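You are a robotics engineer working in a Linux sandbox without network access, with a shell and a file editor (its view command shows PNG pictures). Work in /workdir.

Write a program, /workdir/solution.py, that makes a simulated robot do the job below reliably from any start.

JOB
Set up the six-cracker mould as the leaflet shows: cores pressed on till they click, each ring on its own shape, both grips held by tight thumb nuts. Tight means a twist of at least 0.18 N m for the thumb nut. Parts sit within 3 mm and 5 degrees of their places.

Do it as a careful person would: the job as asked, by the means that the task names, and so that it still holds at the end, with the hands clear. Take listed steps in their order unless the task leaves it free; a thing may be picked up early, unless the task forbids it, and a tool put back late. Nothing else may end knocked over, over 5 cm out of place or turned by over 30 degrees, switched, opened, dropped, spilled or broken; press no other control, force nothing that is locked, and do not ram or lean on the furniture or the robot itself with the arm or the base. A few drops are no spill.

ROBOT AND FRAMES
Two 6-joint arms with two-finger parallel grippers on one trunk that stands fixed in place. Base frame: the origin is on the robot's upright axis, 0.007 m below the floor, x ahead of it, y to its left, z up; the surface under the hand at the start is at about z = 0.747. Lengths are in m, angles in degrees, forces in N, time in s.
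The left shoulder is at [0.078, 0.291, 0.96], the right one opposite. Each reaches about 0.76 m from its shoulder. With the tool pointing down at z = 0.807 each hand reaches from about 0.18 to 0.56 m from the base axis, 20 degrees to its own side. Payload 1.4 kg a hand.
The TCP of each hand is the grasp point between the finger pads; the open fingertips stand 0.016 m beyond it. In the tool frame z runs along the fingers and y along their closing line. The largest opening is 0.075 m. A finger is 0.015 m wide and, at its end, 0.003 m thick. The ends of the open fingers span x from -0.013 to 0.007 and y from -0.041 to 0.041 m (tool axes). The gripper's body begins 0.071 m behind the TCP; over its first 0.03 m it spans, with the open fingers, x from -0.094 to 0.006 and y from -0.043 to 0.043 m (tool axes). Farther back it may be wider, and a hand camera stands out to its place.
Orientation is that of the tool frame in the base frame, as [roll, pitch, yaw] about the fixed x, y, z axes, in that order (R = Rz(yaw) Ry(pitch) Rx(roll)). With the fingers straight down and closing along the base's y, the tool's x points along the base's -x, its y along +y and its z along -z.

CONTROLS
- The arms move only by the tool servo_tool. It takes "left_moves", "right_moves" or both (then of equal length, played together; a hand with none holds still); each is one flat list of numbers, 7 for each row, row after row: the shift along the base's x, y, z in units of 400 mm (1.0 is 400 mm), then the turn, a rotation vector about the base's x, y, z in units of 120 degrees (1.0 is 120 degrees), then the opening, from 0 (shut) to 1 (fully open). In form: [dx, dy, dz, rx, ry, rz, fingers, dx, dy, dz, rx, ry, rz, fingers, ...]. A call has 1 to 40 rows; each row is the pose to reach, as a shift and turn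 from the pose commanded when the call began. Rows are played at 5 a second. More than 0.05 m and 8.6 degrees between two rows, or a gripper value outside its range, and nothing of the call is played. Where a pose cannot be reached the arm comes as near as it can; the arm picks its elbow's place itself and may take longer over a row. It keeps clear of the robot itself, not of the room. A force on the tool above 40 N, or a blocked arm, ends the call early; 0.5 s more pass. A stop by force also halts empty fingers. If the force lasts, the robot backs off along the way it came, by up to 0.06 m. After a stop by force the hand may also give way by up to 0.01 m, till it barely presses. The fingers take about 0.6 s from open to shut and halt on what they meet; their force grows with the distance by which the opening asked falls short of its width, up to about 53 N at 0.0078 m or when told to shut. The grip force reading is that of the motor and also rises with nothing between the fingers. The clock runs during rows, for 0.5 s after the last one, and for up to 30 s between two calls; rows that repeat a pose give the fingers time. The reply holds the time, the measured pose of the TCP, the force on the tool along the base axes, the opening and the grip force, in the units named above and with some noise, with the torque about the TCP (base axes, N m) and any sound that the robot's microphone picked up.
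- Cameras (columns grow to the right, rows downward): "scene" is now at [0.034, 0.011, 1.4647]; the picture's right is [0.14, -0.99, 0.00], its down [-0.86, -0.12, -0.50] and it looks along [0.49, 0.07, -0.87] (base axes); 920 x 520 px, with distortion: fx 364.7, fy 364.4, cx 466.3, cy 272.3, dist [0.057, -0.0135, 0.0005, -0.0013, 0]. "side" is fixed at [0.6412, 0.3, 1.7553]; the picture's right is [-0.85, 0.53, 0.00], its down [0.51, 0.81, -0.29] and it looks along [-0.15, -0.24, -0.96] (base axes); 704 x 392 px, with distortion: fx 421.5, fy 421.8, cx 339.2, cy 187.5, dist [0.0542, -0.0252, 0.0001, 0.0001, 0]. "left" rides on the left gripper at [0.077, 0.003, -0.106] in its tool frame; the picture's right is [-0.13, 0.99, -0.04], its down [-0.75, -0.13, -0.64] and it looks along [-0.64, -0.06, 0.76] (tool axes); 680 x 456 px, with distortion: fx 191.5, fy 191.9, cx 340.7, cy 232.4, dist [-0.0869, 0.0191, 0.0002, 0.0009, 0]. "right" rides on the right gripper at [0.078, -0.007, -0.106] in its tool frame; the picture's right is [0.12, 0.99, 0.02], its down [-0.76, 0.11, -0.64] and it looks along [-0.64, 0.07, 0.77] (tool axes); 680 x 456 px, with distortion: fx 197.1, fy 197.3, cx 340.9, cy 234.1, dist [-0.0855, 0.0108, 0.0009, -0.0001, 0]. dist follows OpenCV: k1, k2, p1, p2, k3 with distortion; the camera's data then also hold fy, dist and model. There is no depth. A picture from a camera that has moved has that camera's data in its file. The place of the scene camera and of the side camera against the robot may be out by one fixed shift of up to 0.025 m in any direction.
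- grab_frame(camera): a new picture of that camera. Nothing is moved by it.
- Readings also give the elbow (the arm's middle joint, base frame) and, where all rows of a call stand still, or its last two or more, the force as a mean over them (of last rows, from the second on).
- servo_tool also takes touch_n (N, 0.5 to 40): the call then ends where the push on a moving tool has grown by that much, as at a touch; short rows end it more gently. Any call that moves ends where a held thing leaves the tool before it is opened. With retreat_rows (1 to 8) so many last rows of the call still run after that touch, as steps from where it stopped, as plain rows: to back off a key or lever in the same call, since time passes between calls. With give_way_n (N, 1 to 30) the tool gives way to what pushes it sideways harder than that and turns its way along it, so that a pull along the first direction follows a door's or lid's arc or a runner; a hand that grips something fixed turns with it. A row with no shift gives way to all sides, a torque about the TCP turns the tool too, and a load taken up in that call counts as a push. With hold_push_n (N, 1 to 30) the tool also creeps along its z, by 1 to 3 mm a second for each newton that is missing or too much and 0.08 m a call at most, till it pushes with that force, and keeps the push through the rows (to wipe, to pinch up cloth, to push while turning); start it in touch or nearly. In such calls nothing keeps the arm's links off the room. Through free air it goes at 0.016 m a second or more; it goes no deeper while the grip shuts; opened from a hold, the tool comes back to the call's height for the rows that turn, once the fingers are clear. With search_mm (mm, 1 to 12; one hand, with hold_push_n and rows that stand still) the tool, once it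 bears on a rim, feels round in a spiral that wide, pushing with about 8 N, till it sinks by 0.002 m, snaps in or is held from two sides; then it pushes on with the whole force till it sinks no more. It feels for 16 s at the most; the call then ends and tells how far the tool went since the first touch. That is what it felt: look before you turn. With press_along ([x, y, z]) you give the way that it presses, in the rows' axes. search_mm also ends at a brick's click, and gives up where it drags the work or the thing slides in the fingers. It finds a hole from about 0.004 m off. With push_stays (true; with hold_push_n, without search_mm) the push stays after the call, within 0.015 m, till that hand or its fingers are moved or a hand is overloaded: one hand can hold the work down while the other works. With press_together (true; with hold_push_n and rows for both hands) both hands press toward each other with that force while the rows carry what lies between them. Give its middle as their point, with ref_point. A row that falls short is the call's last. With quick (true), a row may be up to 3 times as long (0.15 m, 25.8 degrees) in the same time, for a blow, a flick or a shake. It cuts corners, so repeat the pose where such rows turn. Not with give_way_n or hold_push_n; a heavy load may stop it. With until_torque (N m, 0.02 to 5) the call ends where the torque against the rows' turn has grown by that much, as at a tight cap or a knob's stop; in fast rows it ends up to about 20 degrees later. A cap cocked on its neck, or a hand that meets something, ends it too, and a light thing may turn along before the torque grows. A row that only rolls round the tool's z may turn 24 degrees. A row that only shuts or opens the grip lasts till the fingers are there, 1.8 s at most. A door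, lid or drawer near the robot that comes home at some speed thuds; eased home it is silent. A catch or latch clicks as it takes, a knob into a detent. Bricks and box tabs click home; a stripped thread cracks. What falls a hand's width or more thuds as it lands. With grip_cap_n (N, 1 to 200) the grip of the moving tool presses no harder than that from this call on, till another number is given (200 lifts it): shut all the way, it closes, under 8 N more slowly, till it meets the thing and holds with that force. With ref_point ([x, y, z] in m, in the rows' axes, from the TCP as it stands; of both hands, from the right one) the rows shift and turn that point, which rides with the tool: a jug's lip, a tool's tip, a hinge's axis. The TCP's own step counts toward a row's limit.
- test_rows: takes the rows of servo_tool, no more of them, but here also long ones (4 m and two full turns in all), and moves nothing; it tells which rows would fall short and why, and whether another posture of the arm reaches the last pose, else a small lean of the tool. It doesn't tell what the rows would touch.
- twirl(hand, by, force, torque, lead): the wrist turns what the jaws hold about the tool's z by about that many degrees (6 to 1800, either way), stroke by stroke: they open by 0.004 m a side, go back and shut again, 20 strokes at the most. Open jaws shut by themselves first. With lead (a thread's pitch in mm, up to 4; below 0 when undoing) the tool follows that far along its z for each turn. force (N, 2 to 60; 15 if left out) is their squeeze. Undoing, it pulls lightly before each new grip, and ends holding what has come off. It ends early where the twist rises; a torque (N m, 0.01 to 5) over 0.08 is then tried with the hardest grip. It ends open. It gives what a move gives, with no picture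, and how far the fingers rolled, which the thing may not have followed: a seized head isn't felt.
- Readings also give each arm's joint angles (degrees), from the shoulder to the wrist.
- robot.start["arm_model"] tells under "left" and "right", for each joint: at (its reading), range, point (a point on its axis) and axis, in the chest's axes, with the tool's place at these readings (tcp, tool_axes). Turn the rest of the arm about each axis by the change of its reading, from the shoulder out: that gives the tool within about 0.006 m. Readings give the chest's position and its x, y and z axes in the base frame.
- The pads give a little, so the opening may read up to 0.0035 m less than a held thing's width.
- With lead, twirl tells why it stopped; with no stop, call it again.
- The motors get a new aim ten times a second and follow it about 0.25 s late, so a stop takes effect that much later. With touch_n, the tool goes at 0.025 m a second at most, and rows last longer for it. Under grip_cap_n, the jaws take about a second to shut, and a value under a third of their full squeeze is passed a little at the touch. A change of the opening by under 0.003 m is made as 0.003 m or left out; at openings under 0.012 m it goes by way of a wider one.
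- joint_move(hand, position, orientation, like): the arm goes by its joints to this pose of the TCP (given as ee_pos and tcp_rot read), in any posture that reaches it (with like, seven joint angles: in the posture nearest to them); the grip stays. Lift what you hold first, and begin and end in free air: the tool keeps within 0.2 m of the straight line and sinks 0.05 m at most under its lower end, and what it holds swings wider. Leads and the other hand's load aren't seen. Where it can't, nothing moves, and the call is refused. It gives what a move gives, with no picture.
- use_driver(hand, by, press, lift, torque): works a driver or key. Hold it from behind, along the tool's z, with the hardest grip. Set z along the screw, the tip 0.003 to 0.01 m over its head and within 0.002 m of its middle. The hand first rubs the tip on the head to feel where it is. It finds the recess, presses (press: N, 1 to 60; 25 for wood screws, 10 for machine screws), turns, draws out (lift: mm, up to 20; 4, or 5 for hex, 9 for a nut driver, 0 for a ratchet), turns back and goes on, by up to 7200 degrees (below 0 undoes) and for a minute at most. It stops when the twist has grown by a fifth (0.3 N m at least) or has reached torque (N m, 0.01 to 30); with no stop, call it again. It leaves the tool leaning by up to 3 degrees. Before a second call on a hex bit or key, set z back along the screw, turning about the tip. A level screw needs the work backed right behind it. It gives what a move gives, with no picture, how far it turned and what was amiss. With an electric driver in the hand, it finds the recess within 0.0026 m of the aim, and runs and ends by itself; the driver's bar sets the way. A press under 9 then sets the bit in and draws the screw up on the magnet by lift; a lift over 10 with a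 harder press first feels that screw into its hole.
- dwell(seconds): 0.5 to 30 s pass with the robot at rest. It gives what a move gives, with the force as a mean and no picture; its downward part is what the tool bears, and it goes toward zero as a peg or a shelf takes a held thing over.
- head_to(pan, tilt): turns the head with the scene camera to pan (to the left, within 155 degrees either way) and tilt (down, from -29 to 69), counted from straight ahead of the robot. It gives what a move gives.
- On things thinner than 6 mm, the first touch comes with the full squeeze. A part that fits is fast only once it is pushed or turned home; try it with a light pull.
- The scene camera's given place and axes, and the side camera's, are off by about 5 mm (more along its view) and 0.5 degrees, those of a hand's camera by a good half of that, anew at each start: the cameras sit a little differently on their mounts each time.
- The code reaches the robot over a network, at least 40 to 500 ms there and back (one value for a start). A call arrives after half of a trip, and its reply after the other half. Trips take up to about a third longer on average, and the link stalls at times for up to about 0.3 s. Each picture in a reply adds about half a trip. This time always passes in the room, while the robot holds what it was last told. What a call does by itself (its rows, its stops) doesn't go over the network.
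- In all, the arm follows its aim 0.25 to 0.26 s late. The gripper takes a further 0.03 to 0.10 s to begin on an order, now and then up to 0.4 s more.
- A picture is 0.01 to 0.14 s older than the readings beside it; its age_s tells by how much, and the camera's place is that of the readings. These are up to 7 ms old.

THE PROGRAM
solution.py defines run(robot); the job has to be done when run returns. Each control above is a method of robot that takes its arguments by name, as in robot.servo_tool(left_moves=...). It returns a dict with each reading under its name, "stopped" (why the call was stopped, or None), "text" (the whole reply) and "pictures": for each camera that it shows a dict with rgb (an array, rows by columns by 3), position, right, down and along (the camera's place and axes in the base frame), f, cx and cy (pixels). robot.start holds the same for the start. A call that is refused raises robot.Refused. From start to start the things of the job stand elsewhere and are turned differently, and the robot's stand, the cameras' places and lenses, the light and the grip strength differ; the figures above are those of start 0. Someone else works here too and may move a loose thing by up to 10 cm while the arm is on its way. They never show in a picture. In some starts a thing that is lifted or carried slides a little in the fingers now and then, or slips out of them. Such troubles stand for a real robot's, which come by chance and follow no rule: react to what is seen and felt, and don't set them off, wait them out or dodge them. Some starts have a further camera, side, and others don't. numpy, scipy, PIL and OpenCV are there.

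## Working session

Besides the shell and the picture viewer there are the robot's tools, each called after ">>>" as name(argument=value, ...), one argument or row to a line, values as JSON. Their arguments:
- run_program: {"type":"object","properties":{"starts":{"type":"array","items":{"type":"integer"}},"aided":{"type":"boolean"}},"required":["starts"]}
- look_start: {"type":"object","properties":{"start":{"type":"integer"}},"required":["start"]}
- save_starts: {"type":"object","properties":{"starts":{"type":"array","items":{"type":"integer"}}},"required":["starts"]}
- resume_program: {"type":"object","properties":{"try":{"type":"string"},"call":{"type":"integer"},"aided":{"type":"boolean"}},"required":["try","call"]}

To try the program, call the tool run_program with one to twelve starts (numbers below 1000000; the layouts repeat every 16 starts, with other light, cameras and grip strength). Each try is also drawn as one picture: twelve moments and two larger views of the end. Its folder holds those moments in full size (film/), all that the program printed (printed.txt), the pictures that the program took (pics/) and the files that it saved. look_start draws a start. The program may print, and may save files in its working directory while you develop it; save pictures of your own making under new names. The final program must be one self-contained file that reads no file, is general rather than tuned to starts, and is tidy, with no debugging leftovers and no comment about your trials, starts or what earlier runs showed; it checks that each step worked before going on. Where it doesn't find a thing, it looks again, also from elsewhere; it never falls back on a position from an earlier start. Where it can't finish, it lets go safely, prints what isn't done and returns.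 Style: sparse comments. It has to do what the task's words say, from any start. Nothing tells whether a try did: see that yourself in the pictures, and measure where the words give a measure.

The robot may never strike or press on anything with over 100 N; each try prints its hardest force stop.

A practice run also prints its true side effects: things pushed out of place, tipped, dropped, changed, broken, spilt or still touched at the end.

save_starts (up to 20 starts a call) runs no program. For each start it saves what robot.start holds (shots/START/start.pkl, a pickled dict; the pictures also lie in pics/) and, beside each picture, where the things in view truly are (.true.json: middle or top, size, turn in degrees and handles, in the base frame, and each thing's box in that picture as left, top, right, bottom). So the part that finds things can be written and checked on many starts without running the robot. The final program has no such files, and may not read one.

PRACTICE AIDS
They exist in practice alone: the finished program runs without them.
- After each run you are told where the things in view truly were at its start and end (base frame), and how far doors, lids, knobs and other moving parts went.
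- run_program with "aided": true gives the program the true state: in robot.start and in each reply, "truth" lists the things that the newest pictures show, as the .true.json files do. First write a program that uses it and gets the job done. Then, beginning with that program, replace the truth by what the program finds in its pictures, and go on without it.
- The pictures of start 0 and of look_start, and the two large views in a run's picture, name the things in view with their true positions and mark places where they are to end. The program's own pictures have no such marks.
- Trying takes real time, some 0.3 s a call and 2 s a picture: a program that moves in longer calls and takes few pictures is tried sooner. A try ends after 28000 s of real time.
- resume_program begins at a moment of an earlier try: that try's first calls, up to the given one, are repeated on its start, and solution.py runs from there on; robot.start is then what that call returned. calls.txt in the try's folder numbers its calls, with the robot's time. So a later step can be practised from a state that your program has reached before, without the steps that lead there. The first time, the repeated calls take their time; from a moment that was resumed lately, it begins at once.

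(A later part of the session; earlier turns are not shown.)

```bash
cd /workdir && cat dev/src/a_geometry.py dev/src/b_vision.py
```

```text
"""Sets up the six-cracker mould: cores, rings, grips and thumb nuts, in the leaflet's order."""
import functools
import itertools
from collections import namedtuple

import cv2
import numpy as np
from scipy.ndimage import gaussian_filter1d
from scipy.optimize import least_squares
from scipy.spatial import ConvexHull
from scipy.spatial.transform import Rotation

rad, deg, norm = np.radians, np.degrees, np.linalg.norm
UP = np.array([0.0, 0.0, 1.0])


class Trouble(Exception):
    """A step did not work; it may be tried again."""


# ---------------------------------------------------------------- poses

def rot_x(a):
    c, s = np.cos(a), np.sin(a)
    return np.array([[1, 0, 0], [0, c, -s], [0, s, c]])


def rot_y(a):
    c, s = np.cos(a), np.sin(a)
    return np.array([[c, 0, s], [0, 1, 0], [-s, 0, c]])


def rot_z(a):
    c, s = np.cos(a), np.sin(a)
    return np.array([[c, -s, 0], [s, c, 0], [0, 0, 1]])


def rot(vector):
    return cv2.Rodrigues(np.array(vector, float))[0]


def rotvec(R):
    return Rotation.from_matrix(R).as_rotvec()


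def pose(p=(0, 0, 0), R=np.eye(3)):
    T = np.zeros(np.broadcast_shapes(np.shape(p)[:-1], R.shape[:-2]) + (4, 4))
    T[..., :3, :3], T[..., :3, 3], T[..., 3, 3] = R, p, 1
    return T


def inv(T):
    return pose(-T[:3, :3].T @ T[:3, 3], T[:3, :3].T)


def apply(T, X):
    return np.asarray(X, float) @ T[:3, :3].T + T[:3, 3]


def shifted(T, d):
    return pose(T[..., :3, 3] + d, T[..., :3, :3])


def wrap(a, period=2 * np.pi):
    return (a + period / 2) % period - period / 2


def heading(a):
    return np.array([np.cos(a), np.sin(a), 0.0])


def angle_of(v):
    return np.arctan2(v[1], v[0])


def yaw_of(T):
    return angle_of(T[:, 0])


def tilt_of(T):
    return np.arccos(np.clip(T[2, 2], -1, 1))


PINCH = np.array([0.001, 0, 0.008])


def hand_pose(point, azimuth, lean, roll=0.0):
    """The hand that pinches at a point: fingers leaning towards the azimuth, camera behind them. Takes arrays."""
    angles = np.stack(np.broadcast_arrays(azimuth, np.pi - lean, roll), -1)
    R = Rotation.from_euler("ZYZ", angles.reshape(-1, 3)).as_matrix().reshape(angles.shape + (3,))
    return pose(point - R @ PINCH, R)


def azimuth_of(T):
    return angle_of(T[:, 1]) - np.pi / 2


# ---------------------------------------------------------------- arm kinematics

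JOINT_MIN = rad([-120, -45, 24, -87, -87, -117])
JOINT_MAX = rad([120, 115, 160, 87, 87, 117])
UPPER_ARM, FOREARM, WRIST = 0.264, np.array([-0.06, 0, 0.245]), 0.074
TOOL = np.array([0.044, 0, 0.1663])


def arm_root(side):
    return np.array([0.06, -0.3 * side, 0.96])


def chain(side, q):
    """Tool pose, and the axis and a point of each joint."""
    R = rot_z(side * q[0])
    points = [arm_root(side)]
    axes = [side * UP, R[:, 1], R[:, 1], R[:, 1]]
    for link, angle in (([0.02, 0, 0], q[1]), ([0, 0, UPPER_ARM], q[2]), (FOREARM, q[3])):
        points.append(points[-1] + R @ link)
        R = R @ rot_y(angle)
    points += [points[-1] + WRIST * R[:, 2]] * 2
    axes.append(side * R[:, 0])
    R = R @ rot_x(side * q[4])
    axes.append(side * R[:, 2])
    R = R @ rot_z(side * q[5])
    return pose(points[-1] + R @ TOOL, R), np.array(axes), np.array(points)


def forward(side, q):
    return chain(side, q)[0]


def jacobian(side, q, point):
    _, axes, points = chain(side, q)
    return np.hstack([np.cross(axes, point - points), axes]).T


def inverse(side, T):
    """Elbow-up joint angles for one or many tool poses; NaN where a pose is too far."""
    x, y, z = np.moveaxis(T[..., :3, 3] - T[..., :3, :3] @ TOOL - arm_root(side), -1, 0)
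    base = np.arctan2(y, x)
    c, s = np.cos(base)[..., None], np.sin(base)[..., None]
    ahead, across = c * T[..., 0, :3] + s * T[..., 1, :3], c * T[..., 1, :3] - s * T[..., 0, :3]
    pitch = np.arctan2(ahead[..., 2], T[..., 2, 2]) % (2 * np.pi)
    r, z = np.hypot(x, y) - 0.02 - WRIST * np.sin(pitch), z - WRIST * np.cos(pitch)
    fore = norm(FOREARM)
    c = (r * r + z * z - UPPER_ARM ** 2 - fore ** 2) / (2 * UPPER_ARM * fore)
    bend = np.arccos(np.where(abs(c) <= 1, c, np.nan))
    shoulder = np.arctan2(r, z) - np.arctan2(fore * np.sin(bend), UPPER_ARM + fore * c)
    elbow = bend + np.arctan2(-FOREARM[0], FOREARM[2])
    return np.stack([side * base, shoulder, elbow, pitch - shoulder - elbow, -side * np.arcsin(np.clip(across[..., 2], -1, 1)),
                     side * np.arctan2(across[..., 0], across[..., 1])], -1)


# ---------------------------------------------------------------- shapes

class Prism:
    """Upright prism over a convex outline, hollow if it has a wall."""

    def __init__(self, colour, sides, width, low, high, wall=0.0, length=None, centre=(0, 0), turn=0.0):
        self.colour, self.low, self.high, self.wall = colour, low, high, wall
        angles = turn + 2 * np.pi * np.arange(sides) / sides
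        self.normals = np.c_[np.cos(angles), np.sin(angles), np.zeros(sides)]
        half = np.full(sides, width / 2)
        half[1::2] = (length or width) / 2
        self.offsets = half + self.normals[:, :2] @ centre
        self.centre = np.array([*centre, (low + high) / 2])
        self.walls = [(1, self.offsets, self.corners(self.offsets))]
        if wall:
            self.walls.append((-1, self.offsets - wall, self.corners(self.offsets - wall)))
        rim = self.walls[0][2]
        self.points = np.vstack([rim + low * UP, rim + high * UP])
        self.radius = norm(self.points - self.centre, axis=1).max()

    def moved(self, d):
        return Prism(self.colour, len(self.normals), 2 * self.offsets[0], self.low + d[2], self.high + d[2], self.wall,
                     2 * self.offsets[1], d[:2], angle_of(self.normals[0]))

    def corners(self, offsets):
        a, b = np.roll(self.normals, 1, 0), self.normals
        da, db = np.roll(offsets, 1), offsets
        det = a[:, 0] * b[:, 1] - a[:, 1] * b[:, 0]
        return np.c_[(da * b[:, 1] - db * a[:, 1]) / det, (db * a[:, 0] - da * b[:, 0]) / det, 0 * det]

    def silhouette(self, eye, step):
        """Points along the outline seen from eye, and the outward direction across the line of sight."""
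        starts, ends, outs = [], [], []
        for sign, offsets, corners in self.walls:
            n = sign * self.normals
            facing = n @ eye > sign * offsets
            following = np.roll(corners, -1, 0)
            for z, cap, seen in ((self.high, UP, eye[2] > self.high), (self.low, -UP, eye[2] < self.low)):
                edge = facing != seen
                starts.append(corners[edge] + z * UP)
                ends.append(following[edge] + z * UP)
                outs.append(n[edge] + cap)
            edge = (facing != np.roll(facing, 1)) & (sign > 0) & (self.high > self.low)
            starts.append(corners[edge] + self.low * UP)
            ends.append(corners[edge] + self.high * UP)
            outs.append((n + np.roll(n, 1, 0))[edge])
        starts, runs, outs = np.vstack(starts), np.vstack(ends) - np.vstack(starts), np.vstack(outs)
        lengths = norm(np.cross(runs, starts - eye), axis=1) / norm(starts - eye, axis=1) + 1e-9
        total = np.cumsum(lengths)
        s = np.arange(step / 2, total[-1], step)
        i = np.searchsorted(total, s)
        X = starts[i] + runs[i] * (1 - (total[i] - s) / lengths[i])[:, None]
        out = np.cross(runs[i], X - eye)
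        return X, out * (np.sign((out * outs[i]).sum(1)) / norm(out, axis=1))[:, None]

    def hit(self, eye, X):
        """Where the rays from eye through X first meet the prism: 1 at X, infinite for a miss."""
        def span(normals, offsets):
            rate = (X - eye) @ normals.T + 1e-15
            t = (offsets - normals @ eye) / rate
            return np.where(rate < 0, t, -np.inf).max(1), np.where(rate > 0, t, np.inf).min(1)

        first, last = span(np.vstack([self.normals, UP, -UP]), np.r_[self.offsets, self.high, -self.low])
        if self.wall:
            enter, leave = span(self.normals, self.offsets - self.wall)
            first = np.where((enter < first) & (first < leave), leave, first)
        return np.where((first <= last) & (first > 0), first, np.inf)


# ---------------------------------------------------------------- pictures

# Each colour is a stretch in (red against green, yellow against blue), as logarithms.
COLOURS = {
    "white": [(0.0, 0.0), (0.02, 0.06)],
    "board": [(0.22, 0.45), (0.28, 0.62)],
    "table": [(-0.30, -0.25), (-0.35, -0.60)],
    "green": [(-0.35, 0.25), (-0.55, 0.65)],
    "pink": [(0.45, -0.05), (1.00, -0.10)],
    "yellow": [(0.12, 1.00), (0.30, 1.50)],
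    "brown": [(0.62, 0.45), (0.85, 0.75)],
}
GROUNDS = ("white", "board", "table")
CHROMA_STEP, CHROMA_BINS = 0.025, 160
GAMMA = 1.3


def chroma(rgb, white):
    L = np.log(rgb / white + 8)
    return np.stack([L[..., 0] - L[..., 1], (L[..., 0] + L[..., 1]) / 2 - L[..., 2]], -1)


class Palette:
    """What the colours of the job look like to one camera."""

    def __init__(self):
        self.white = np.ones(3, np.float32)
        self.colours = {name: np.array(ends) for name, ends in COLOURS.items()}
        self.update()

    def update(self):
        axis = (np.arange(CHROMA_BINS) - CHROMA_BINS / 2 + 0.5) * CHROMA_STEP
        grid = np.stack(np.meshgrid(axis, axis, indexing="ij"), -1)
        far = {}
        for name, shades in self.colours.items():
            for a, b in zip(shades, shades[1:]):
                t = np.clip((grid - a) @ (b - a) / ((b - a) @ (b - a) + 1e-9), 0, 1)
                far[name] = np.minimum(far.get(name, np.inf), norm((grid - a - t[..., None] * (b - a)) * [1.4, 1], axis=-1))
        self.tables = {}
        for name, own in far.items():
            other = np.min([d * (1 if n in GROUNDS else 2) for n, d in far.items() if n != name], 0)
            self.tables[name] = np.clip(0.5 + 1.2 * (other - own) / (other + own + 1e-6), 0, 1).astype(np.float32).ravel()


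class View:
    """A picture and the pose of its camera. Pixels that the robot itself hides are blind."""

    def __init__(self, picture, T, palette):
        self.rgb = np.asarray(picture["rgb"], np.float32)
        self.T, self.palette = T, palette
        self.focal = np.array([picture["f"], picture.get("fy", picture["f"])])
        self.middle = np.array([picture["cx"], picture["cy"]])
        self.dist = np.array(picture.get("dist", np.zeros(5)), float)
        self.blind = np.zeros(self.rgb.shape[:2], np.float32)
        self.maps, self.bins = {}, None

    @property
    def eye(self):
        return self.T[:3, 3]

    def project(self, X):
        c = (X - self.eye) @ self.T[:3, :3]
        depth = np.maximum(c[..., 2], 1e-4)
        x, y = c[..., 0] / depth, c[..., 1] / depth
        k1, k2, p1, p2, k3 = self.dist
        r = np.minimum(x * x + y * y, 6.0)
        g = 1 + r * (k1 + r * (k2 + r * k3))
        u = np.stack([x * g + 2 * p1 * x * y + p2 * (r + 2 * x * x), y * g + 2 * p2 * x * y + p1 * (r + 2 * y * y)], -1)
        return np.where((r < 6)[..., None], u, 9 * u / norm(u + 1e-9, axis=-1, keepdims=True)) * self.focal + self.middle

    def on_level(self, pixels, z):
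        """The points at height z that these pixels show."""
        u = (np.array(pixels, float).reshape(-1, 1, 2) - self.middle) / self.focal
        rays = np.c_[cv2.undistortPoints(u, np.eye(3), self.dist)[:, 0], np.ones(len(u))] @ self.T[:3, :3].T
        return self.eye + rays * ((z - self.eye[2]) / np.minimum(rays[:, 2], -0.02))[:, None]

    def pixel_size(self, point):
        return norm(point - self.eye) / self.focal[0]

    def sample(self, image, pixels, outside=0.0):
        grid = pixels.astype(np.float32).reshape(-1, pixels.shape[-2], 2)
        if not grid.size:
            return np.zeros(pixels.shape[:-1] + image.shape[2:], np.float32)
        values = cv2.remap(image, grid, None, cv2.INTER_LINEAR, borderValue=outside)
        return values.reshape(pixels.shape[:-1] + image.shape[2:])

    def sees(self, pixels):
        return self.sample(self.blind, pixels, 1.0) < 0.01

    def likeness(self, colour):
        """For each pixel, from 0 to 1, how much it has that colour."""
        if self.bins is None:
            cell = np.clip(chroma(self.rgb, self.palette.white) / CHROMA_STEP + CHROMA_BINS / 2, 0, CHROMA_BINS - 1)
            self.bins = cell[..., 0].astype(int) * CHROMA_BINS + cell[..., 1].astype(int)
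        if colour not in self.maps:
            self.maps[colour] = self.palette.tables[colour][self.bins]
            if colour == "white":
                self.maps[colour] *= np.clip(self.rgb[..., 1] / 30 - 1, 0, 1)
        return self.maps[colour]

    def repaint(self):
        self.maps, self.bins = {}, None

    def mask(self, X, margin):
        """The pixels that a convex body ahead of the camera covers."""
        hull = cv2.convexHull(self.project(X).round().astype(np.int32))
        image = cv2.fillConvexPoly(np.zeros(self.blind.shape, np.uint8), hull, 1)
        return cv2.polylines(image, [hull], True, 1, 2 * margin) > 0

    def cover(self, X, margin):
        """The same for a body that may reach behind the camera."""
        def ahead(points):
            local = (points - self.eye) @ self.T[:3, :3]
            return points[2.3 * local[:, 2] > norm(local[:, :2], axis=1)]

        if len(ahead(X)) < len(X):
            X = ahead(np.linspace(X[:, None], X[None], 9).reshape(-1, 3))
        return self.mask(X, margin) if len(X) >= 3 else np.zeros(self.blind.shape, bool)

    def hide(self, X, margin):
        self.blind[self.cover(X, margin)] = 1

    def blobs(self, colour, least):
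        count, _, stats, centres = cv2.connectedComponentsWithStats(
            ((self.likeness(colour) > 0.5) & (self.blind == 0)).astype(np.uint8))
        keep = [i for i in range(1, count) if stats[i, cv2.CC_STAT_AREA] >= least]
        return centres[keep], stats[keep, cv2.CC_STAT_AREA]


# ---------------------------------------------------------------- fitting shapes to pictures

def outline(view, shape, T, others=(), gap=2.5):
    """The visible outline of a shape at pose T: points and directions in its own frame, and colours."""
    eye = apply(inv(T), view.eye)
    parts = []
    for prism in shape:
        size = view.pixel_size(apply(T, prism.centre))
        X, out = prism.silhouette(eye, max(gap * size, min(prism.radius / 12, 0.006)))
        if prism.wall:
            keep = np.isinf(prism.hit(eye, X + 1.5 * size * out))
            X, out = X[keep], out[keep]
        parts.append((X, out * size, np.full(len(X), prism.colour, object), np.full(len(X), id(prism))))
    X, out, colours, owners = (np.concatenate(p) for p in zip(*parts))
    world = apply(T, X - out)
    sight = world - view.eye
    keep = np.ones(len(X), bool)
    for other, place in [(shape, T), *others]:
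        local, local_eye = apply(inv(place), world), apply(inv(place), view.eye)
        for prism in other:
            near = norm(np.cross(apply(place, prism.centre) - view.eye, sight), axis=1) < prism.radius * norm(sight, axis=1)
            near &= owners != id(prism)
            if near.any():
                keep[near] &= prism.hit(local_eye, local[near]) > 1
    return X[keep], out[keep], colours[keep]


def contrast(view, edge, T, shifts=np.zeros((1, 3)), depth=1.5):
    """How well an outline parts its colour from the rest, for each shift; and the share that is in view."""
    X, out, colours = edge
    total, seen = np.zeros(len(shifts)), np.zeros(len(shifts))
    for colour in set(colours):
        own = colours == colour
        inner, outer = (view.project(apply(T, X[own] + s * depth * out[own]) + shifts[:, None]) for s in (-1, 1))
        visible = view.sees(inner) & view.sees(outer)
        like = view.likeness(colour)
        total += ((view.sample(like, inner) - view.sample(like, outer)) * visible).sum(1)
        seen += visible.sum(1)
    return total / np.maximum(seen, 0.5 * len(X) + 1), seen / (len(X) + 1e-9)


def disc(radius, step, heights=(0,)):
    axis = np.arange(-np.ceil(radius / step), np.ceil(radius / step) + 1) * step
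    return np.array([(x, y, z) for x in axis for y in axis for z in heights if np.hypot(x, y) <= radius + step / 2])


def search(views, shape, poses, radius, others=()):
    """These poses, each at its best shift of up to radius, the best first."""
    size = views[0].pixel_size(poses[0][:3, 3])
    step = max(1.5 * size, radius / 10)
    shifts = disc(radius, step, (0, -0.002, 0.002, -0.004, 0.004) if len(views) > 1 else (0,))
    found = []
    for T in poses:
        scores = np.mean([contrast(v, outline(v, shape, T, others, 4), T, shifts, max(1.5, 0.8 * step / size))[0] for v in views], 0)
        found.append((scores.max(), shifted(T, shifts[scores.argmax()])))
    return sorted(found, key=lambda f: -f[0])


def find_edges(view, edge, T, reach):
    """Looks for the true edge across each point of an outline, up to reach pixels away."""
    X, out, colours = edge
    at = view.project(apply(T, X))
    along = view.project(apply(T, X + 0.1 * np.cross(out, (X - apply(inv(T), view.eye))) / norm(T[:3, 3] - view.eye))) - at
    across = np.c_[along[:, 1], -along[:, 0]] / (norm(along, axis=1, keepdims=True) + 1e-12)
    across *= np.sign(((view.project(apply(T, X + out)) - at) * across).sum(1))[:, None]
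    steps = np.arange(-reach - 5, reach + 5.1, 0.5)
    lines = at[:, None] + steps[:, None] * across[:, None]
    like = np.zeros(lines.shape[:2])
    for colour in set(colours):
        like[colours == colour] = view.sample(view.likeness(colour), lines[colours == colour])
    sums = np.cumsum(like, 1)
    middle = np.arange(10, len(steps) - 10)
    drop = (sums[:, middle - 1] - sums[:, middle - 6] - sums[:, middle + 5] + sums[:, middle]) / 5
    best = (drop * (1 - 0.3 * (steps[middle] / reach) ** 2)).argmax(1)
    rows = np.arange(len(X))
    near = middle[best][:, None] + np.arange(-10, 11)
    window = lines[rows[:, None], near]
    rgb = view.sample(view.rgb, window) ** GAMMA * 255 ** (1 - GAMMA)

    # The edge is placed by the part of the inner colour that shading of the outer one cannot produce.
    inner, outer = rgb[:, 4:7].mean(1), rgb[:, -6:-2].mean(1) + 1
    shade = outer / norm(outer, axis=1, keepdims=True)
    brighter = ((inner - outer) * shade).sum(1, keepdims=True) * shade
    hue = inner - outer - brighter
    signal = hue + brighter / (1 + (norm(hue, axis=1, keepdims=True) / 6) ** 4)
    slope = -gaussian_filter1d(np.einsum("nsc,nc->ns", rgb, signal), 1.6, order=1, mode="nearest")
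    peak = slope[:, 6:-6].argmax(1) + 6
    before, top, after = (slope[rows, peak + i] for i in (-1, 0, 1))
    where = steps[near[rows, peak]] + 0.25 * (after - before) / np.maximum(2 * top - before - after, 1e-6)
    good = (drop[rows, best] > 0.35) & view.sees(window[:, 6:-6]).all(1) & (top >= np.maximum(before, after))
    return X[good], (at + where[:, None] * across)[good], across[good]


def twisted(T, d):
    return pose(T[:3, 3] + d[:3], rot(d[3:]) @ T[:3, :3])


def difference(A, B):
    return np.r_[A[:3, 3] - B[:3, 3], rotvec(A[:3, :3] @ B[:3, :3].T)]


class Fit:
    """Pose of a shape fitted to the edges in some views, held near T by sigma (shifts, then turns, in these axes)."""

    def __init__(self, views, shape, T, sigma, others=(), reaches=(5, 3, 2), axes=np.eye(3)):
        scaled = np.kron(np.eye(2), axes) / sigma
        prior, stiffness = T, scaled @ scaled.T
        for reach in reaches:
            edges = [outline(view, shape, T, others) for view in views]
            marks = [find_edges(view, edge, T, reach) for view, edge in zip(views, edges)]

            def misses(P):
                return np.concatenate([((v.project(apply(P, X)) - at) * n).sum(1) for v, (X, at, n) in zip(views, marks)])

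            for _ in range(3):
                miss = misses(T)
                J = np.stack([misses(twisted(T, 1e-5 * d)) - miss for d in np.eye(6)], 1) / 1e-5
                weight = 1 / (1 + (miss / (0.25 * reach)) ** 2) / (0.5 * reach) ** 2
                self.information = J.T @ (J * weight[:, None])
                T = twisted(T, -np.linalg.solve(self.information + stiffness,
                                                J.T @ (weight * miss) + stiffness @ difference(T, prior)))
        self.T = T
        self.count = int((abs(miss) < 0.8).sum())
        self.share = self.count / (sum(len(edge[0]) for edge in edges) + 1e-9)
        self.score, self.seen = np.mean([contrast(v, edge, T) for v, edge in zip(views, edges)], 0)[:, 0]
        self.merit = (self.score + self.share / max(self.seen, 0.5)) / 2
```

```bash
cd /workdir && cat dev/src/c_parts.py dev/src/d_arm.py
```

```text
# ---------------------------------------------------------------- the parts, at their nominal size

PAD_PLACES = [("green", 0.040, 0.078), ("pink", 0.040, 0.0), ("yellow", 0.040, -0.078),
              ("yellow", -0.040, 0.078), ("pink", -0.040, 0.0), ("green", -0.040, -0.078)]
SIDES = {"green": 4, "pink": 6, "yellow": 32}
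PAD_WIDTH = {"green": 0.0408, "pink": 0.0429, "yellow": 0.0444}
PAD_TURN = {"green": 0.0, "pink": np.pi / 6, "yellow": 0.0}
RING_WIDTH = {"green": 0.052, "pink": 0.054, "yellow": 0.0566}
PLATE_TOP, PLATE_FOOT, PIN_TOP, STUD_TOP, STUD_Y, DOWEL_X = -0.006, -0.022, 0.010, 0.025, 0.146, 0.045
BOARD_THICKNESS, NUT_TRAVEL = 0.009, 0.005
FIRM_TWIST = 0.36  # as read, with the joints' friction: well over the 0.18 N m asked for
COUNTS = {"grip": 2, "green": 2, "pink": 2, "yellow": 2, "nut": 2, "core": 6}
SYMMETRY = {"grip": 180, "green": 90, "pink": 60}


def part_shape(kind, k):
    """A loose part about its middle, as it stands in the mould. A core's hole is at its lower end."""
    if kind == "core":
        return [Prism("white", 24, k * 0.018, k * -0.013, k * 0.013)]
    if kind == "nut":
        return [Prism("yellow", 24, k * 0.026, k * -0.004, k * 0.0055)]
    if kind == "grip":
        return [Prism("brown", 4, k * 0.130, k * -0.010, k * 0.010, length=k * 0.036)]
    return [Prism(kind, SIDES[kind], k * RING_WIDTH[kind], k * -0.010, k * 0.010, k * 0.0027, turn=PAD_TURN[kind])]


def plate_shape(k):
    return [Prism("white", 4, k * 0.17, k * PLATE_FOOT, k * PLATE_TOP, length=k * 0.32)]


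def pad_tops(k):
    """The coloured tops, in the plate's frame: origin between them, x away from the robot."""
    return [Prism(c, SIDES[c], k * PAD_WIDTH[c], 0, 0, centre=(k * x, k * y), turn=PAD_TURN[c]) for c, x, y in PAD_PLACES]


def plate_fittings(k):
    """What stands on the plate: pads, pins, dowels and studs."""
    posts = [(x, y, PIN_TOP) for _, x, y in PAD_PLACES]
    posts += [(x, y, PIN_TOP if x else STUD_TOP) for x in (-DOWEL_X, 0, DOWEL_X) for y in (-STUD_Y, STUD_Y)]
    return pad_tops(k) + [Prism("white", 8, k * 0.006, 0, k * top, centre=(k * x, k * y)) for x, y, top in posts]


class Part:
    """A part to be put in. It is inspected once it is known which way up it lies, and verified once a hand has seen it."""

    def __init__(self, kind, k, T):
        self.kind, self.shape, self.T = kind, part_shape(kind, k), T
        self.body = self.shape[0]
        self.half_height = k * 0.0075 if kind == "nut" else self.body.high
        self.half_width = self.body.offsets.min()
        self.bulk = self.body.points * [1, 1, 0] + np.sign(self.body.points) * self.half_height * UP
        self.pinch = UP * (0.0105 - self.half_height if kind == "nut" else 0.003)
        self.azimuths = rad(np.arange(0, 360, SYMMETRY.get(kind, 15)))
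        self.seat, self.inspected, self.verified, self.failures = None, kind != "core", False, 0

    @property
    def middle(self):
        return self.T[:3, 3]

    @property
    def lying(self):
        return abs(self.T[2, 2]) < 0.5

    @property
    def upright(self):
        return self.T[2, 2] >= 0.5

    @property
    def points(self):
        return apply(self.T, self.bulk)

    def attitudes(self):
        """The ways in which it may rest, as far as is known."""
        if not self.inspected:
            return [np.eye(3)] + [rot_z(a) @ rot_y(np.pi / 2) for a in rad(np.arange(0, 180, 15))]
        if self.kind != "core":
            return [rot_z(a) for a in rad(np.arange(0, SYMMETRY.get(self.kind, 1), 5 if self.kind == "grip" else 10))]
        if self.lying:
            return [rot_z(angle_of(self.T[:, 2]) + a) @ rot_y(np.pi / 2) for a in rad(np.arange(-45, 46, 15))]
        return [rot_x(0 if self.upright else np.pi)]

    def settle(self, level):
        """It has been left on a surface, where it rocks onto its nearest face."""
        if self.lying:
            R, height = rot_z(angle_of(self.T[:, 2])) @ rot_y(np.pi / 2), self.half_width
        else:
            R, height = rot_z(yaw_of(self.T)), self.half_height
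        self.T, self.inspected = pose([*self.middle[:2], level + height], R), self.kind != "core"


class Seat:
    """Where a part goes on the plate. It meets its pin, pad or stud at entry above that, and is clear of all at clear."""

    def __init__(self, kind, k, place, entry, clear):
        self.kind, self.place, self.entry, self.clear = kind, pose(k * np.array(place)), k * entry, k * clear
        self.part, self.done = None, False

    def vacate(self):
        self.part.seat, self.part, self.done = None, None, False

    def hand_for(self, plate, T, hold):
        """The hand pose near T at which a part, held so, is in this seat."""
        goal = plate @ self.place
        off = inv(goal) @ T @ hold
        if tilt_of(off) > rad(14):
            raise Trouble(f"a {self.kind} has turned in the fingers")
        turn = np.cross(off[:3, 2], UP) - UP * (wrap(yaw_of(off), rad(SYMMETRY[self.kind])) if self.kind in SYMMETRY else 0)
        R = rot(goal[:3, :3] @ turn) @ T[:3, :3]
        return pose(goal[:3, 3] - R @ hold[:3, 3], R)

    def __str__(self):
        x, y = np.sign(self.place[:2, 3]).astype(int)
        return f"{['', 'far ', 'near '][x]}{['middle', 'left', 'right'][y]} {self.kind}{' ring' * (self.kind in SIDES)}"


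def leaflet_steps(k):
    return [[Seat("core", k, (x, y, 0.013), 0.010, 0.010) for _, x, y in PAD_PLACES],
            [Seat(colour, k, (x, y, 0.004), 0.006, 0.032) for colour, x, y in PAD_PLACES],
            [Seat("grip", k, (0, y, 0.004), 0.031, 0.031) for y in (STUD_Y, -STUD_Y)],
            [Seat("nut", k, (0, y, 0.0265), 0.006, 0.006) for y in (STUD_Y, -STUD_Y)]]


def hole_darkness(view, core):
    """Which end of a core the camera sees, how squarely, and how much darker than its rim the middle of that end is."""
    eye = apply(inv(core.T), view.eye)
    end = np.sign(eye[2])
    circle = np.array([heading(a) for a in rad(np.arange(0, 360, 30))]) * core.half_width
    middles = disc(0.003, 0.0007)[:, None] + end * core.half_height * UP
    inner, rim = (view.sample(view.rgb, view.project(apply(core.T, middles + X))).mean(-1) + 5
                  for X in (np.vstack([0.1 * circle, 0.22 * circle]), 0.65 * circle))
    return end, (abs(eye[2]) - core.half_height) / norm(eye), 1 - (inner.mean(1) / np.percentile(rim, 20, axis=1)).min()


def find_plate(view, z, k, slack, others=()):
    """Pose of the plate from any two of its pads, or None. slack: how wrong the camera's pose may be, about 0.1 to 1."""
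    shape, spots = pad_tops(k), {}
    for colour in SIDES:
        centres, areas = view.blobs(colour, 25)
        places = view.on_level(centres, z) if len(centres) else np.zeros((0, 3))
        spots[colour] = [p for p, a in zip(places, areas) if 0.1 < a * (view.pixel_size(p) / 0.04) ** 2 < 4]
    guesses = []
    for (c1, *p1), (c2, *p2) in itertools.combinations(PAD_PLACES, 2):
        model = k * np.array([p1 + [0], p2 + [0]])
        for a, b in itertools.product(spots[c1], spots[c2]):
            stretch = norm(b - a) / norm(model[1] - model[0])
            R = rot_z(angle_of(b - a) - angle_of(model[1] - model[0]))
            if abs(stretch - 1) < 0.1 + 0.25 * slack and R[0, 0] > 0:
                origin = (a + b) / 2 - stretch * R @ model.mean(0)
                pads = [(c, origin + stretch * k * R @ [x, y, 0]) for c, x, y in PAD_PLACES]
                support = sum(max([0] + [1 - norm(p - s) / 0.025 for s in spots[c]]) for c, p in pads)
                guesses.append((support, pose(view.eye + (origin - view.eye) / stretch, R)))
    sigma = [0.05, 0.05, 0.05, 0.08 * slack, 0.08 * slack, 0.2]
    reaches = (10, 7, 5, 3, 2) if slack > 0.5 else (5, 3, 2)
    fits = [Fit([view], shape, T, sigma, others, reaches) for support, T in sorted(guesses, key=lambda g: -g[0])[:3] if support > 2.4]
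    best = max(fits, key=lambda f: f.share, default=None)
    return best if best and best.share > 0.35 else None


# ---------------------------------------------------------------- arms

STIFFNESS = np.array([80.0, 80, 80, 10, 10, 10])
FULL_GAP = 0.075
SLIDING_LAG = rad([0.24, 0.8, 0.2, 0.2, 0.38, 0.34])
FINGER = np.array([(0.007, 0, 0.015), (-0.004, 0, 0.015), (0.007, 0.003, 0.015), (0.009, 0.022, -0.057),
                   (0.009, 0.023, -0.072), (0.009, 0, -0.072), (-0.06, 0, -0.07), (-0.06, 0.023, -0.07)])
PALM = np.array(list(itertools.product((0.008, -0.09), (-0.045, 0.045), (-0.068, -0.11))))
WRIST_BLOCK = np.array(list(itertools.product((-0.012, -0.075), (-0.032, 0.032), (-0.10, -0.19))))


def weight_torques(q):
    """Rough torque of gravity on the pitching joints and the wrist."""
    upper, fore, hand = q[1], q[1] + q[2], q[1] + q[2] + q[3]
    wrist = 1.3 * np.sin(hand) - 0.07 * np.cos(hand)
    elbow = wrist + 4.1 * np.sin(fore - 0.24)
    return np.array([0, elbow + 7 * np.sin(upper), elbow, wrist, 0.5 * np.sin(q[4]) * np.cos(hand), 0])


def camera_pose(picture):
    u, _, v = np.linalg.svd(np.array([picture["right"], picture["down"], picture["along"]], float).T)
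    return pose(picture["position"], u @ v)


def servo(paths, may_stop=False, **options):
    """Plays a list of joint aims for each of one or two arms."""
    arms = list(paths)
    paths = {arm: np.clip(paths[arm], JOINT_MIN + 0.005, JOINT_MAX - 0.005) for arm in arms}
    for first in range(0, len(paths[arms[0]]), 40):
        moves = {arm.name + "_moves": arm.rows(paths[arm][first:first + 40]) for arm in arms}
        reply = arms[0].robot.servo_tool(**moves, **options)
        for arm in arms:
            arm.aim = np.array(paths[arm][first:first + 40][-1])
            arm.read(reply)
            if reply["stopped"]:
                arm.aim, arm.aim_known = arm.q.copy(), False
        if reply["stopped"]:
            if not may_stop:
                raise Trouble(reply["stopped"])
            break
    return reply


class Arm:
    """One arm. Its joints are soft: aim is what they are told, q what the motors read, tool where the hand truly is."""

    def __init__(self, robot, name):
        self.robot, self.name, self.side = robot, name, {"left": -1, "right": 1}[name]
        self.root = arm_root(self.side)
        self.errors, self.lag = np.zeros(24), SLIDING_LAG.copy()
        self.held, self.hold, self.sounds = None, None, []
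        self.palette, self.mount = Palette(), None
        self.read(robot.start)
        self.aim, self.aim_known = self.q.copy(), False
        self.opening = FULL_GAP

    def read(self, reply):
        def value(key):
            return np.array(reply[f"{self.name}_{key}"], float)

        q = rad(np.delete(value("joint angles"), 2) - [0, 0, 0, 0, 90, 0])
        T = pose(value("ee_pos"), Rotation.from_euler("xyz", value("tcp_rot"), degrees=True).as_matrix())
        weight = np.array([10.0, 10, 10, 1, 1, 1])
        A = np.vstack([jacobian(self.side, q, T[:3, 3]) * weight[:, None], np.eye(6)])
        self.q = q + np.linalg.lstsq(A, np.r_[weight * difference(T, forward(self.side, q)), np.zeros(6)], rcond=None)[0]
        self.gap, self.twist = float(value("finger_gap")), value("torque")[2]
        self.sounds += [line for line in reply["text"].splitlines() if line.startswith("heard")]
        if self.held:
            self.held.T = self.tool @ self.hold

    @property
    def drive(self):
        return np.clip((self.aim - self.q) / rad(0.1), -1, 1)

    @property
    def camera_mount(self):
        return twisted(self.mount, self.errors[6:12])

    def joint_error(self, q, drive):
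        """True angles minus readings: offsets, backlash and bending under the arm's weight."""
        offset, _, backlash, bending = self.errors.reshape(4, 6)
        return offset - backlash * drive + bending * weight_torques(q)

    def true_pose(self, q, drive=0):
        return forward(self.side, q + self.joint_error(q, drive))

    @property
    def tool(self):
        return self.true_pose(self.q, self.drive)

    def pinch_jacobian(self, q):
        return jacobian(self.side, q + self.joint_error(q, 0), apply(self.true_pose(q), PINCH))[:3]

    def bearing(self, point):
        return angle_of(point[:3] - self.root)

    def distance(self, point):
        return norm((point[:3] - self.root)[:2])

    def spare(self, T):
        """The angle left to the nearest joint limit at each of these poses."""
        q = inverse(self.side, T) - self.errors[:6]
        return np.nan_to_num((np.minimum(q - JOINT_MIN, JOINT_MAX - q) * [1, 1, 0.5, 1, 1, 1]).min(-1), nan=-1.0)

    def solve(self, T, drive=0):
        if self.spare(T) < rad(-2.5):
            raise Trouble("a pose is out of reach")
        q = inverse(self.side, T)
        return q - self.joint_error(q, drive)

    def rows(self, path):
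        start = forward(self.side, self.aim)
        steps = [difference(forward(self.side, q), start) for q in path]
        return [float(x) for d in steps for x in (*d[:3] / 0.4, *deg(d[3:]) / 120, self.opening / FULL_GAP)]

    def line(self, start, end, speed=0.2, least=1):
        """Joint aims from start to end, at up to speed metres a second and easing in and out."""
        poses = [forward(self.side, q) for q in np.linspace(start, end, 9)]
        steps = np.array([difference(b, a) for a, b in zip(poses, poses[1:])])
        length = 8 * max(norm(steps[:, :3], axis=1).max(), 0.3 * norm(steps[:, 3:], axis=1).max())
        count = max(int(np.ceil(1.25 * length / (0.2 * speed))), least)
        return [start + (t - 0.25 * np.sin(2 * np.pi * t) / (2 * np.pi)) * (end - start) for t in np.arange(1, count + 1) / count]

    def reset_aim(self):
        """After a stop the aim is unknown; a joint move to where the arm stands sets it anew."""
        if self.aim_known:
            return
        T = forward(self.side, self.q)
        try:
            reply = self.robot.joint_move(hand=self.name, position=T[:3, 3].tolist(),
                                          orientation=Rotation.from_matrix(T[:3, :3]).as_euler("xyz", degrees=True).tolist())
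        except self.robot.Refused:
            return
        self.aim, self.aim_known = self.q.copy(), not reply["stopped"]
        self.read(reply)

    def swing(self, *stations, speed=0.2):
        self.reset_aim()
        return servo({self: [q for a, b in zip((self.aim,) + stations, stations) for q in self.line(a, b, speed)]})

    def descent(self, q):
        """A step of the joints that lowers the pinch straight by 3 cm with every joint turning, so that none sticks."""
        J, step, give = self.pinch_jacobian(q), rad([1.0, 2.8, 2.3, 0, 0, 2.0]), np.array([0.01, 1, 1, 100, 100, 0.01])
        return step + give * (J.T @ np.linalg.solve(J * give @ J.T, -0.03 * UP - J @ step))

    def above(self, q, height):
        for _ in range(3):
            q = q - self.descent(q) * height / 0.09
        return q

    def land(self, T, height=0.03, free=False):
        """Comes down to a pose from straight above it, allowing for the joints' friction. free: it meets nothing there."""
        self.reset_aim()
        way = np.clip(self.descent(self.solve(T)) / (2 * self.lag), -1, 1)
        goal = self.solve(T, way)
        path = self.line(self.aim, self.above(goal, height), 0.1, 4 if abs(self.gap - self.opening) > 0.01 and not self.held else 2)
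        path += [self.above(goal, h) + way * self.lag for h in np.linspace(height, 0, int(height / 0.0075 + 1.5))[1:]]
        servo({self: path})
        if free:
            self.lag = np.clip(self.lag + 0.15 * way * (goal - self.q), 0.4 * SLIDING_LAG, 1.8 * SLIDING_LAG)

    def rise(self, height):
        self.reset_aim()
        way = np.clip(self.descent(self.q) / (2 * self.lag), -1, 1)
        servo({self: [self.above(self.q, h) - way * self.lag for h in np.linspace(0, height, int(height / 0.01 + 2))[1:]]})

    def pushing(self, q, force):
        """The aim at which the arm, held up at q, bears straight down with this force."""
        return q - self.pinch_jacobian(q)[2] * force / STIFFNESS

    def bear(self, q, force, may_stop=False):
        return servo({self: self.line(self.aim, self.pushing(q, force), 0.1, 3)}, may_stop)

    def feel_for_hole(self):
        self.relax()
        servo({self: [self.aim] * 3}, True, hold_push_n=6, search_mm=4, press_along=[0, 0, -1])
        self.aim, self.aim_known = self.q.copy(), False

    def relax(self, opening=None):
        """Takes the load off what the hand touches, and then opens if told to."""
        self.reset_aim()
        servo({self: self.line(self.aim, self.q, 0.1, 2)})
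        if opening:
            self.fingers(opening)

    def leading(self, T, distance, goal, direction):
        """The aim that leads the hand from T along a direction; beyond the goal it only adds to the force."""
        q = self.solve(shifted(T, min(distance, max(goal, 0)) * direction))
        return q + self.pinch_jacobian(q).T @ direction * 500 * max(distance - max(goal, 0), 0) / STIFFNESS

    def grips(self, part):
        return abs(self.gap + 0.001 - 2 * part.half_width) < 0.0035

    def tracing(self, poses, force=0):
        """Aims that lead the hand through these poses against its friction."""
        qs = np.array([self.solve(T) for T in poses])
        ways = np.clip(np.gradient(qs, axis=0) / rad(0.1), -1, 1)
        path = [self.pushing(q, force) + way * self.lag for q, way in zip(qs, ways)]
        return self.line(self.aim, path[0]) + path[1:]

    def fingers(self, opening, force=200):
        self.opening = float(np.clip(opening, 0, FULL_GAP))
        servo({self: [self.aim] * 3}, grip_cap_n=force)

    def shoot(self):
        picture = self.robot.grab_frame(camera=self.name)["pictures"][self.name]
        if self.mount is None:
            self.mount = inv(forward(self.side, self.q)) @ camera_pose(picture)
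        return picture, self.q, self.drive, self.gap

    def view(self, picture, q, drive, gap):
        tool = self.true_pose(q, drive)
        view = View(picture, tool @ self.camera_mount, self.palette)
        view.tool = tool
        for side in (-1, 1):
            view.hide(apply(tool, (FINGER + [0, gap / 2, 0]) * [1, side, 1]), 2)
        for block in (PALM, WRIST_BLOCK):
            view.hide(apply(tool, block), 4)
        return view

    def look(self):
        return self.view(*self.shoot())
```

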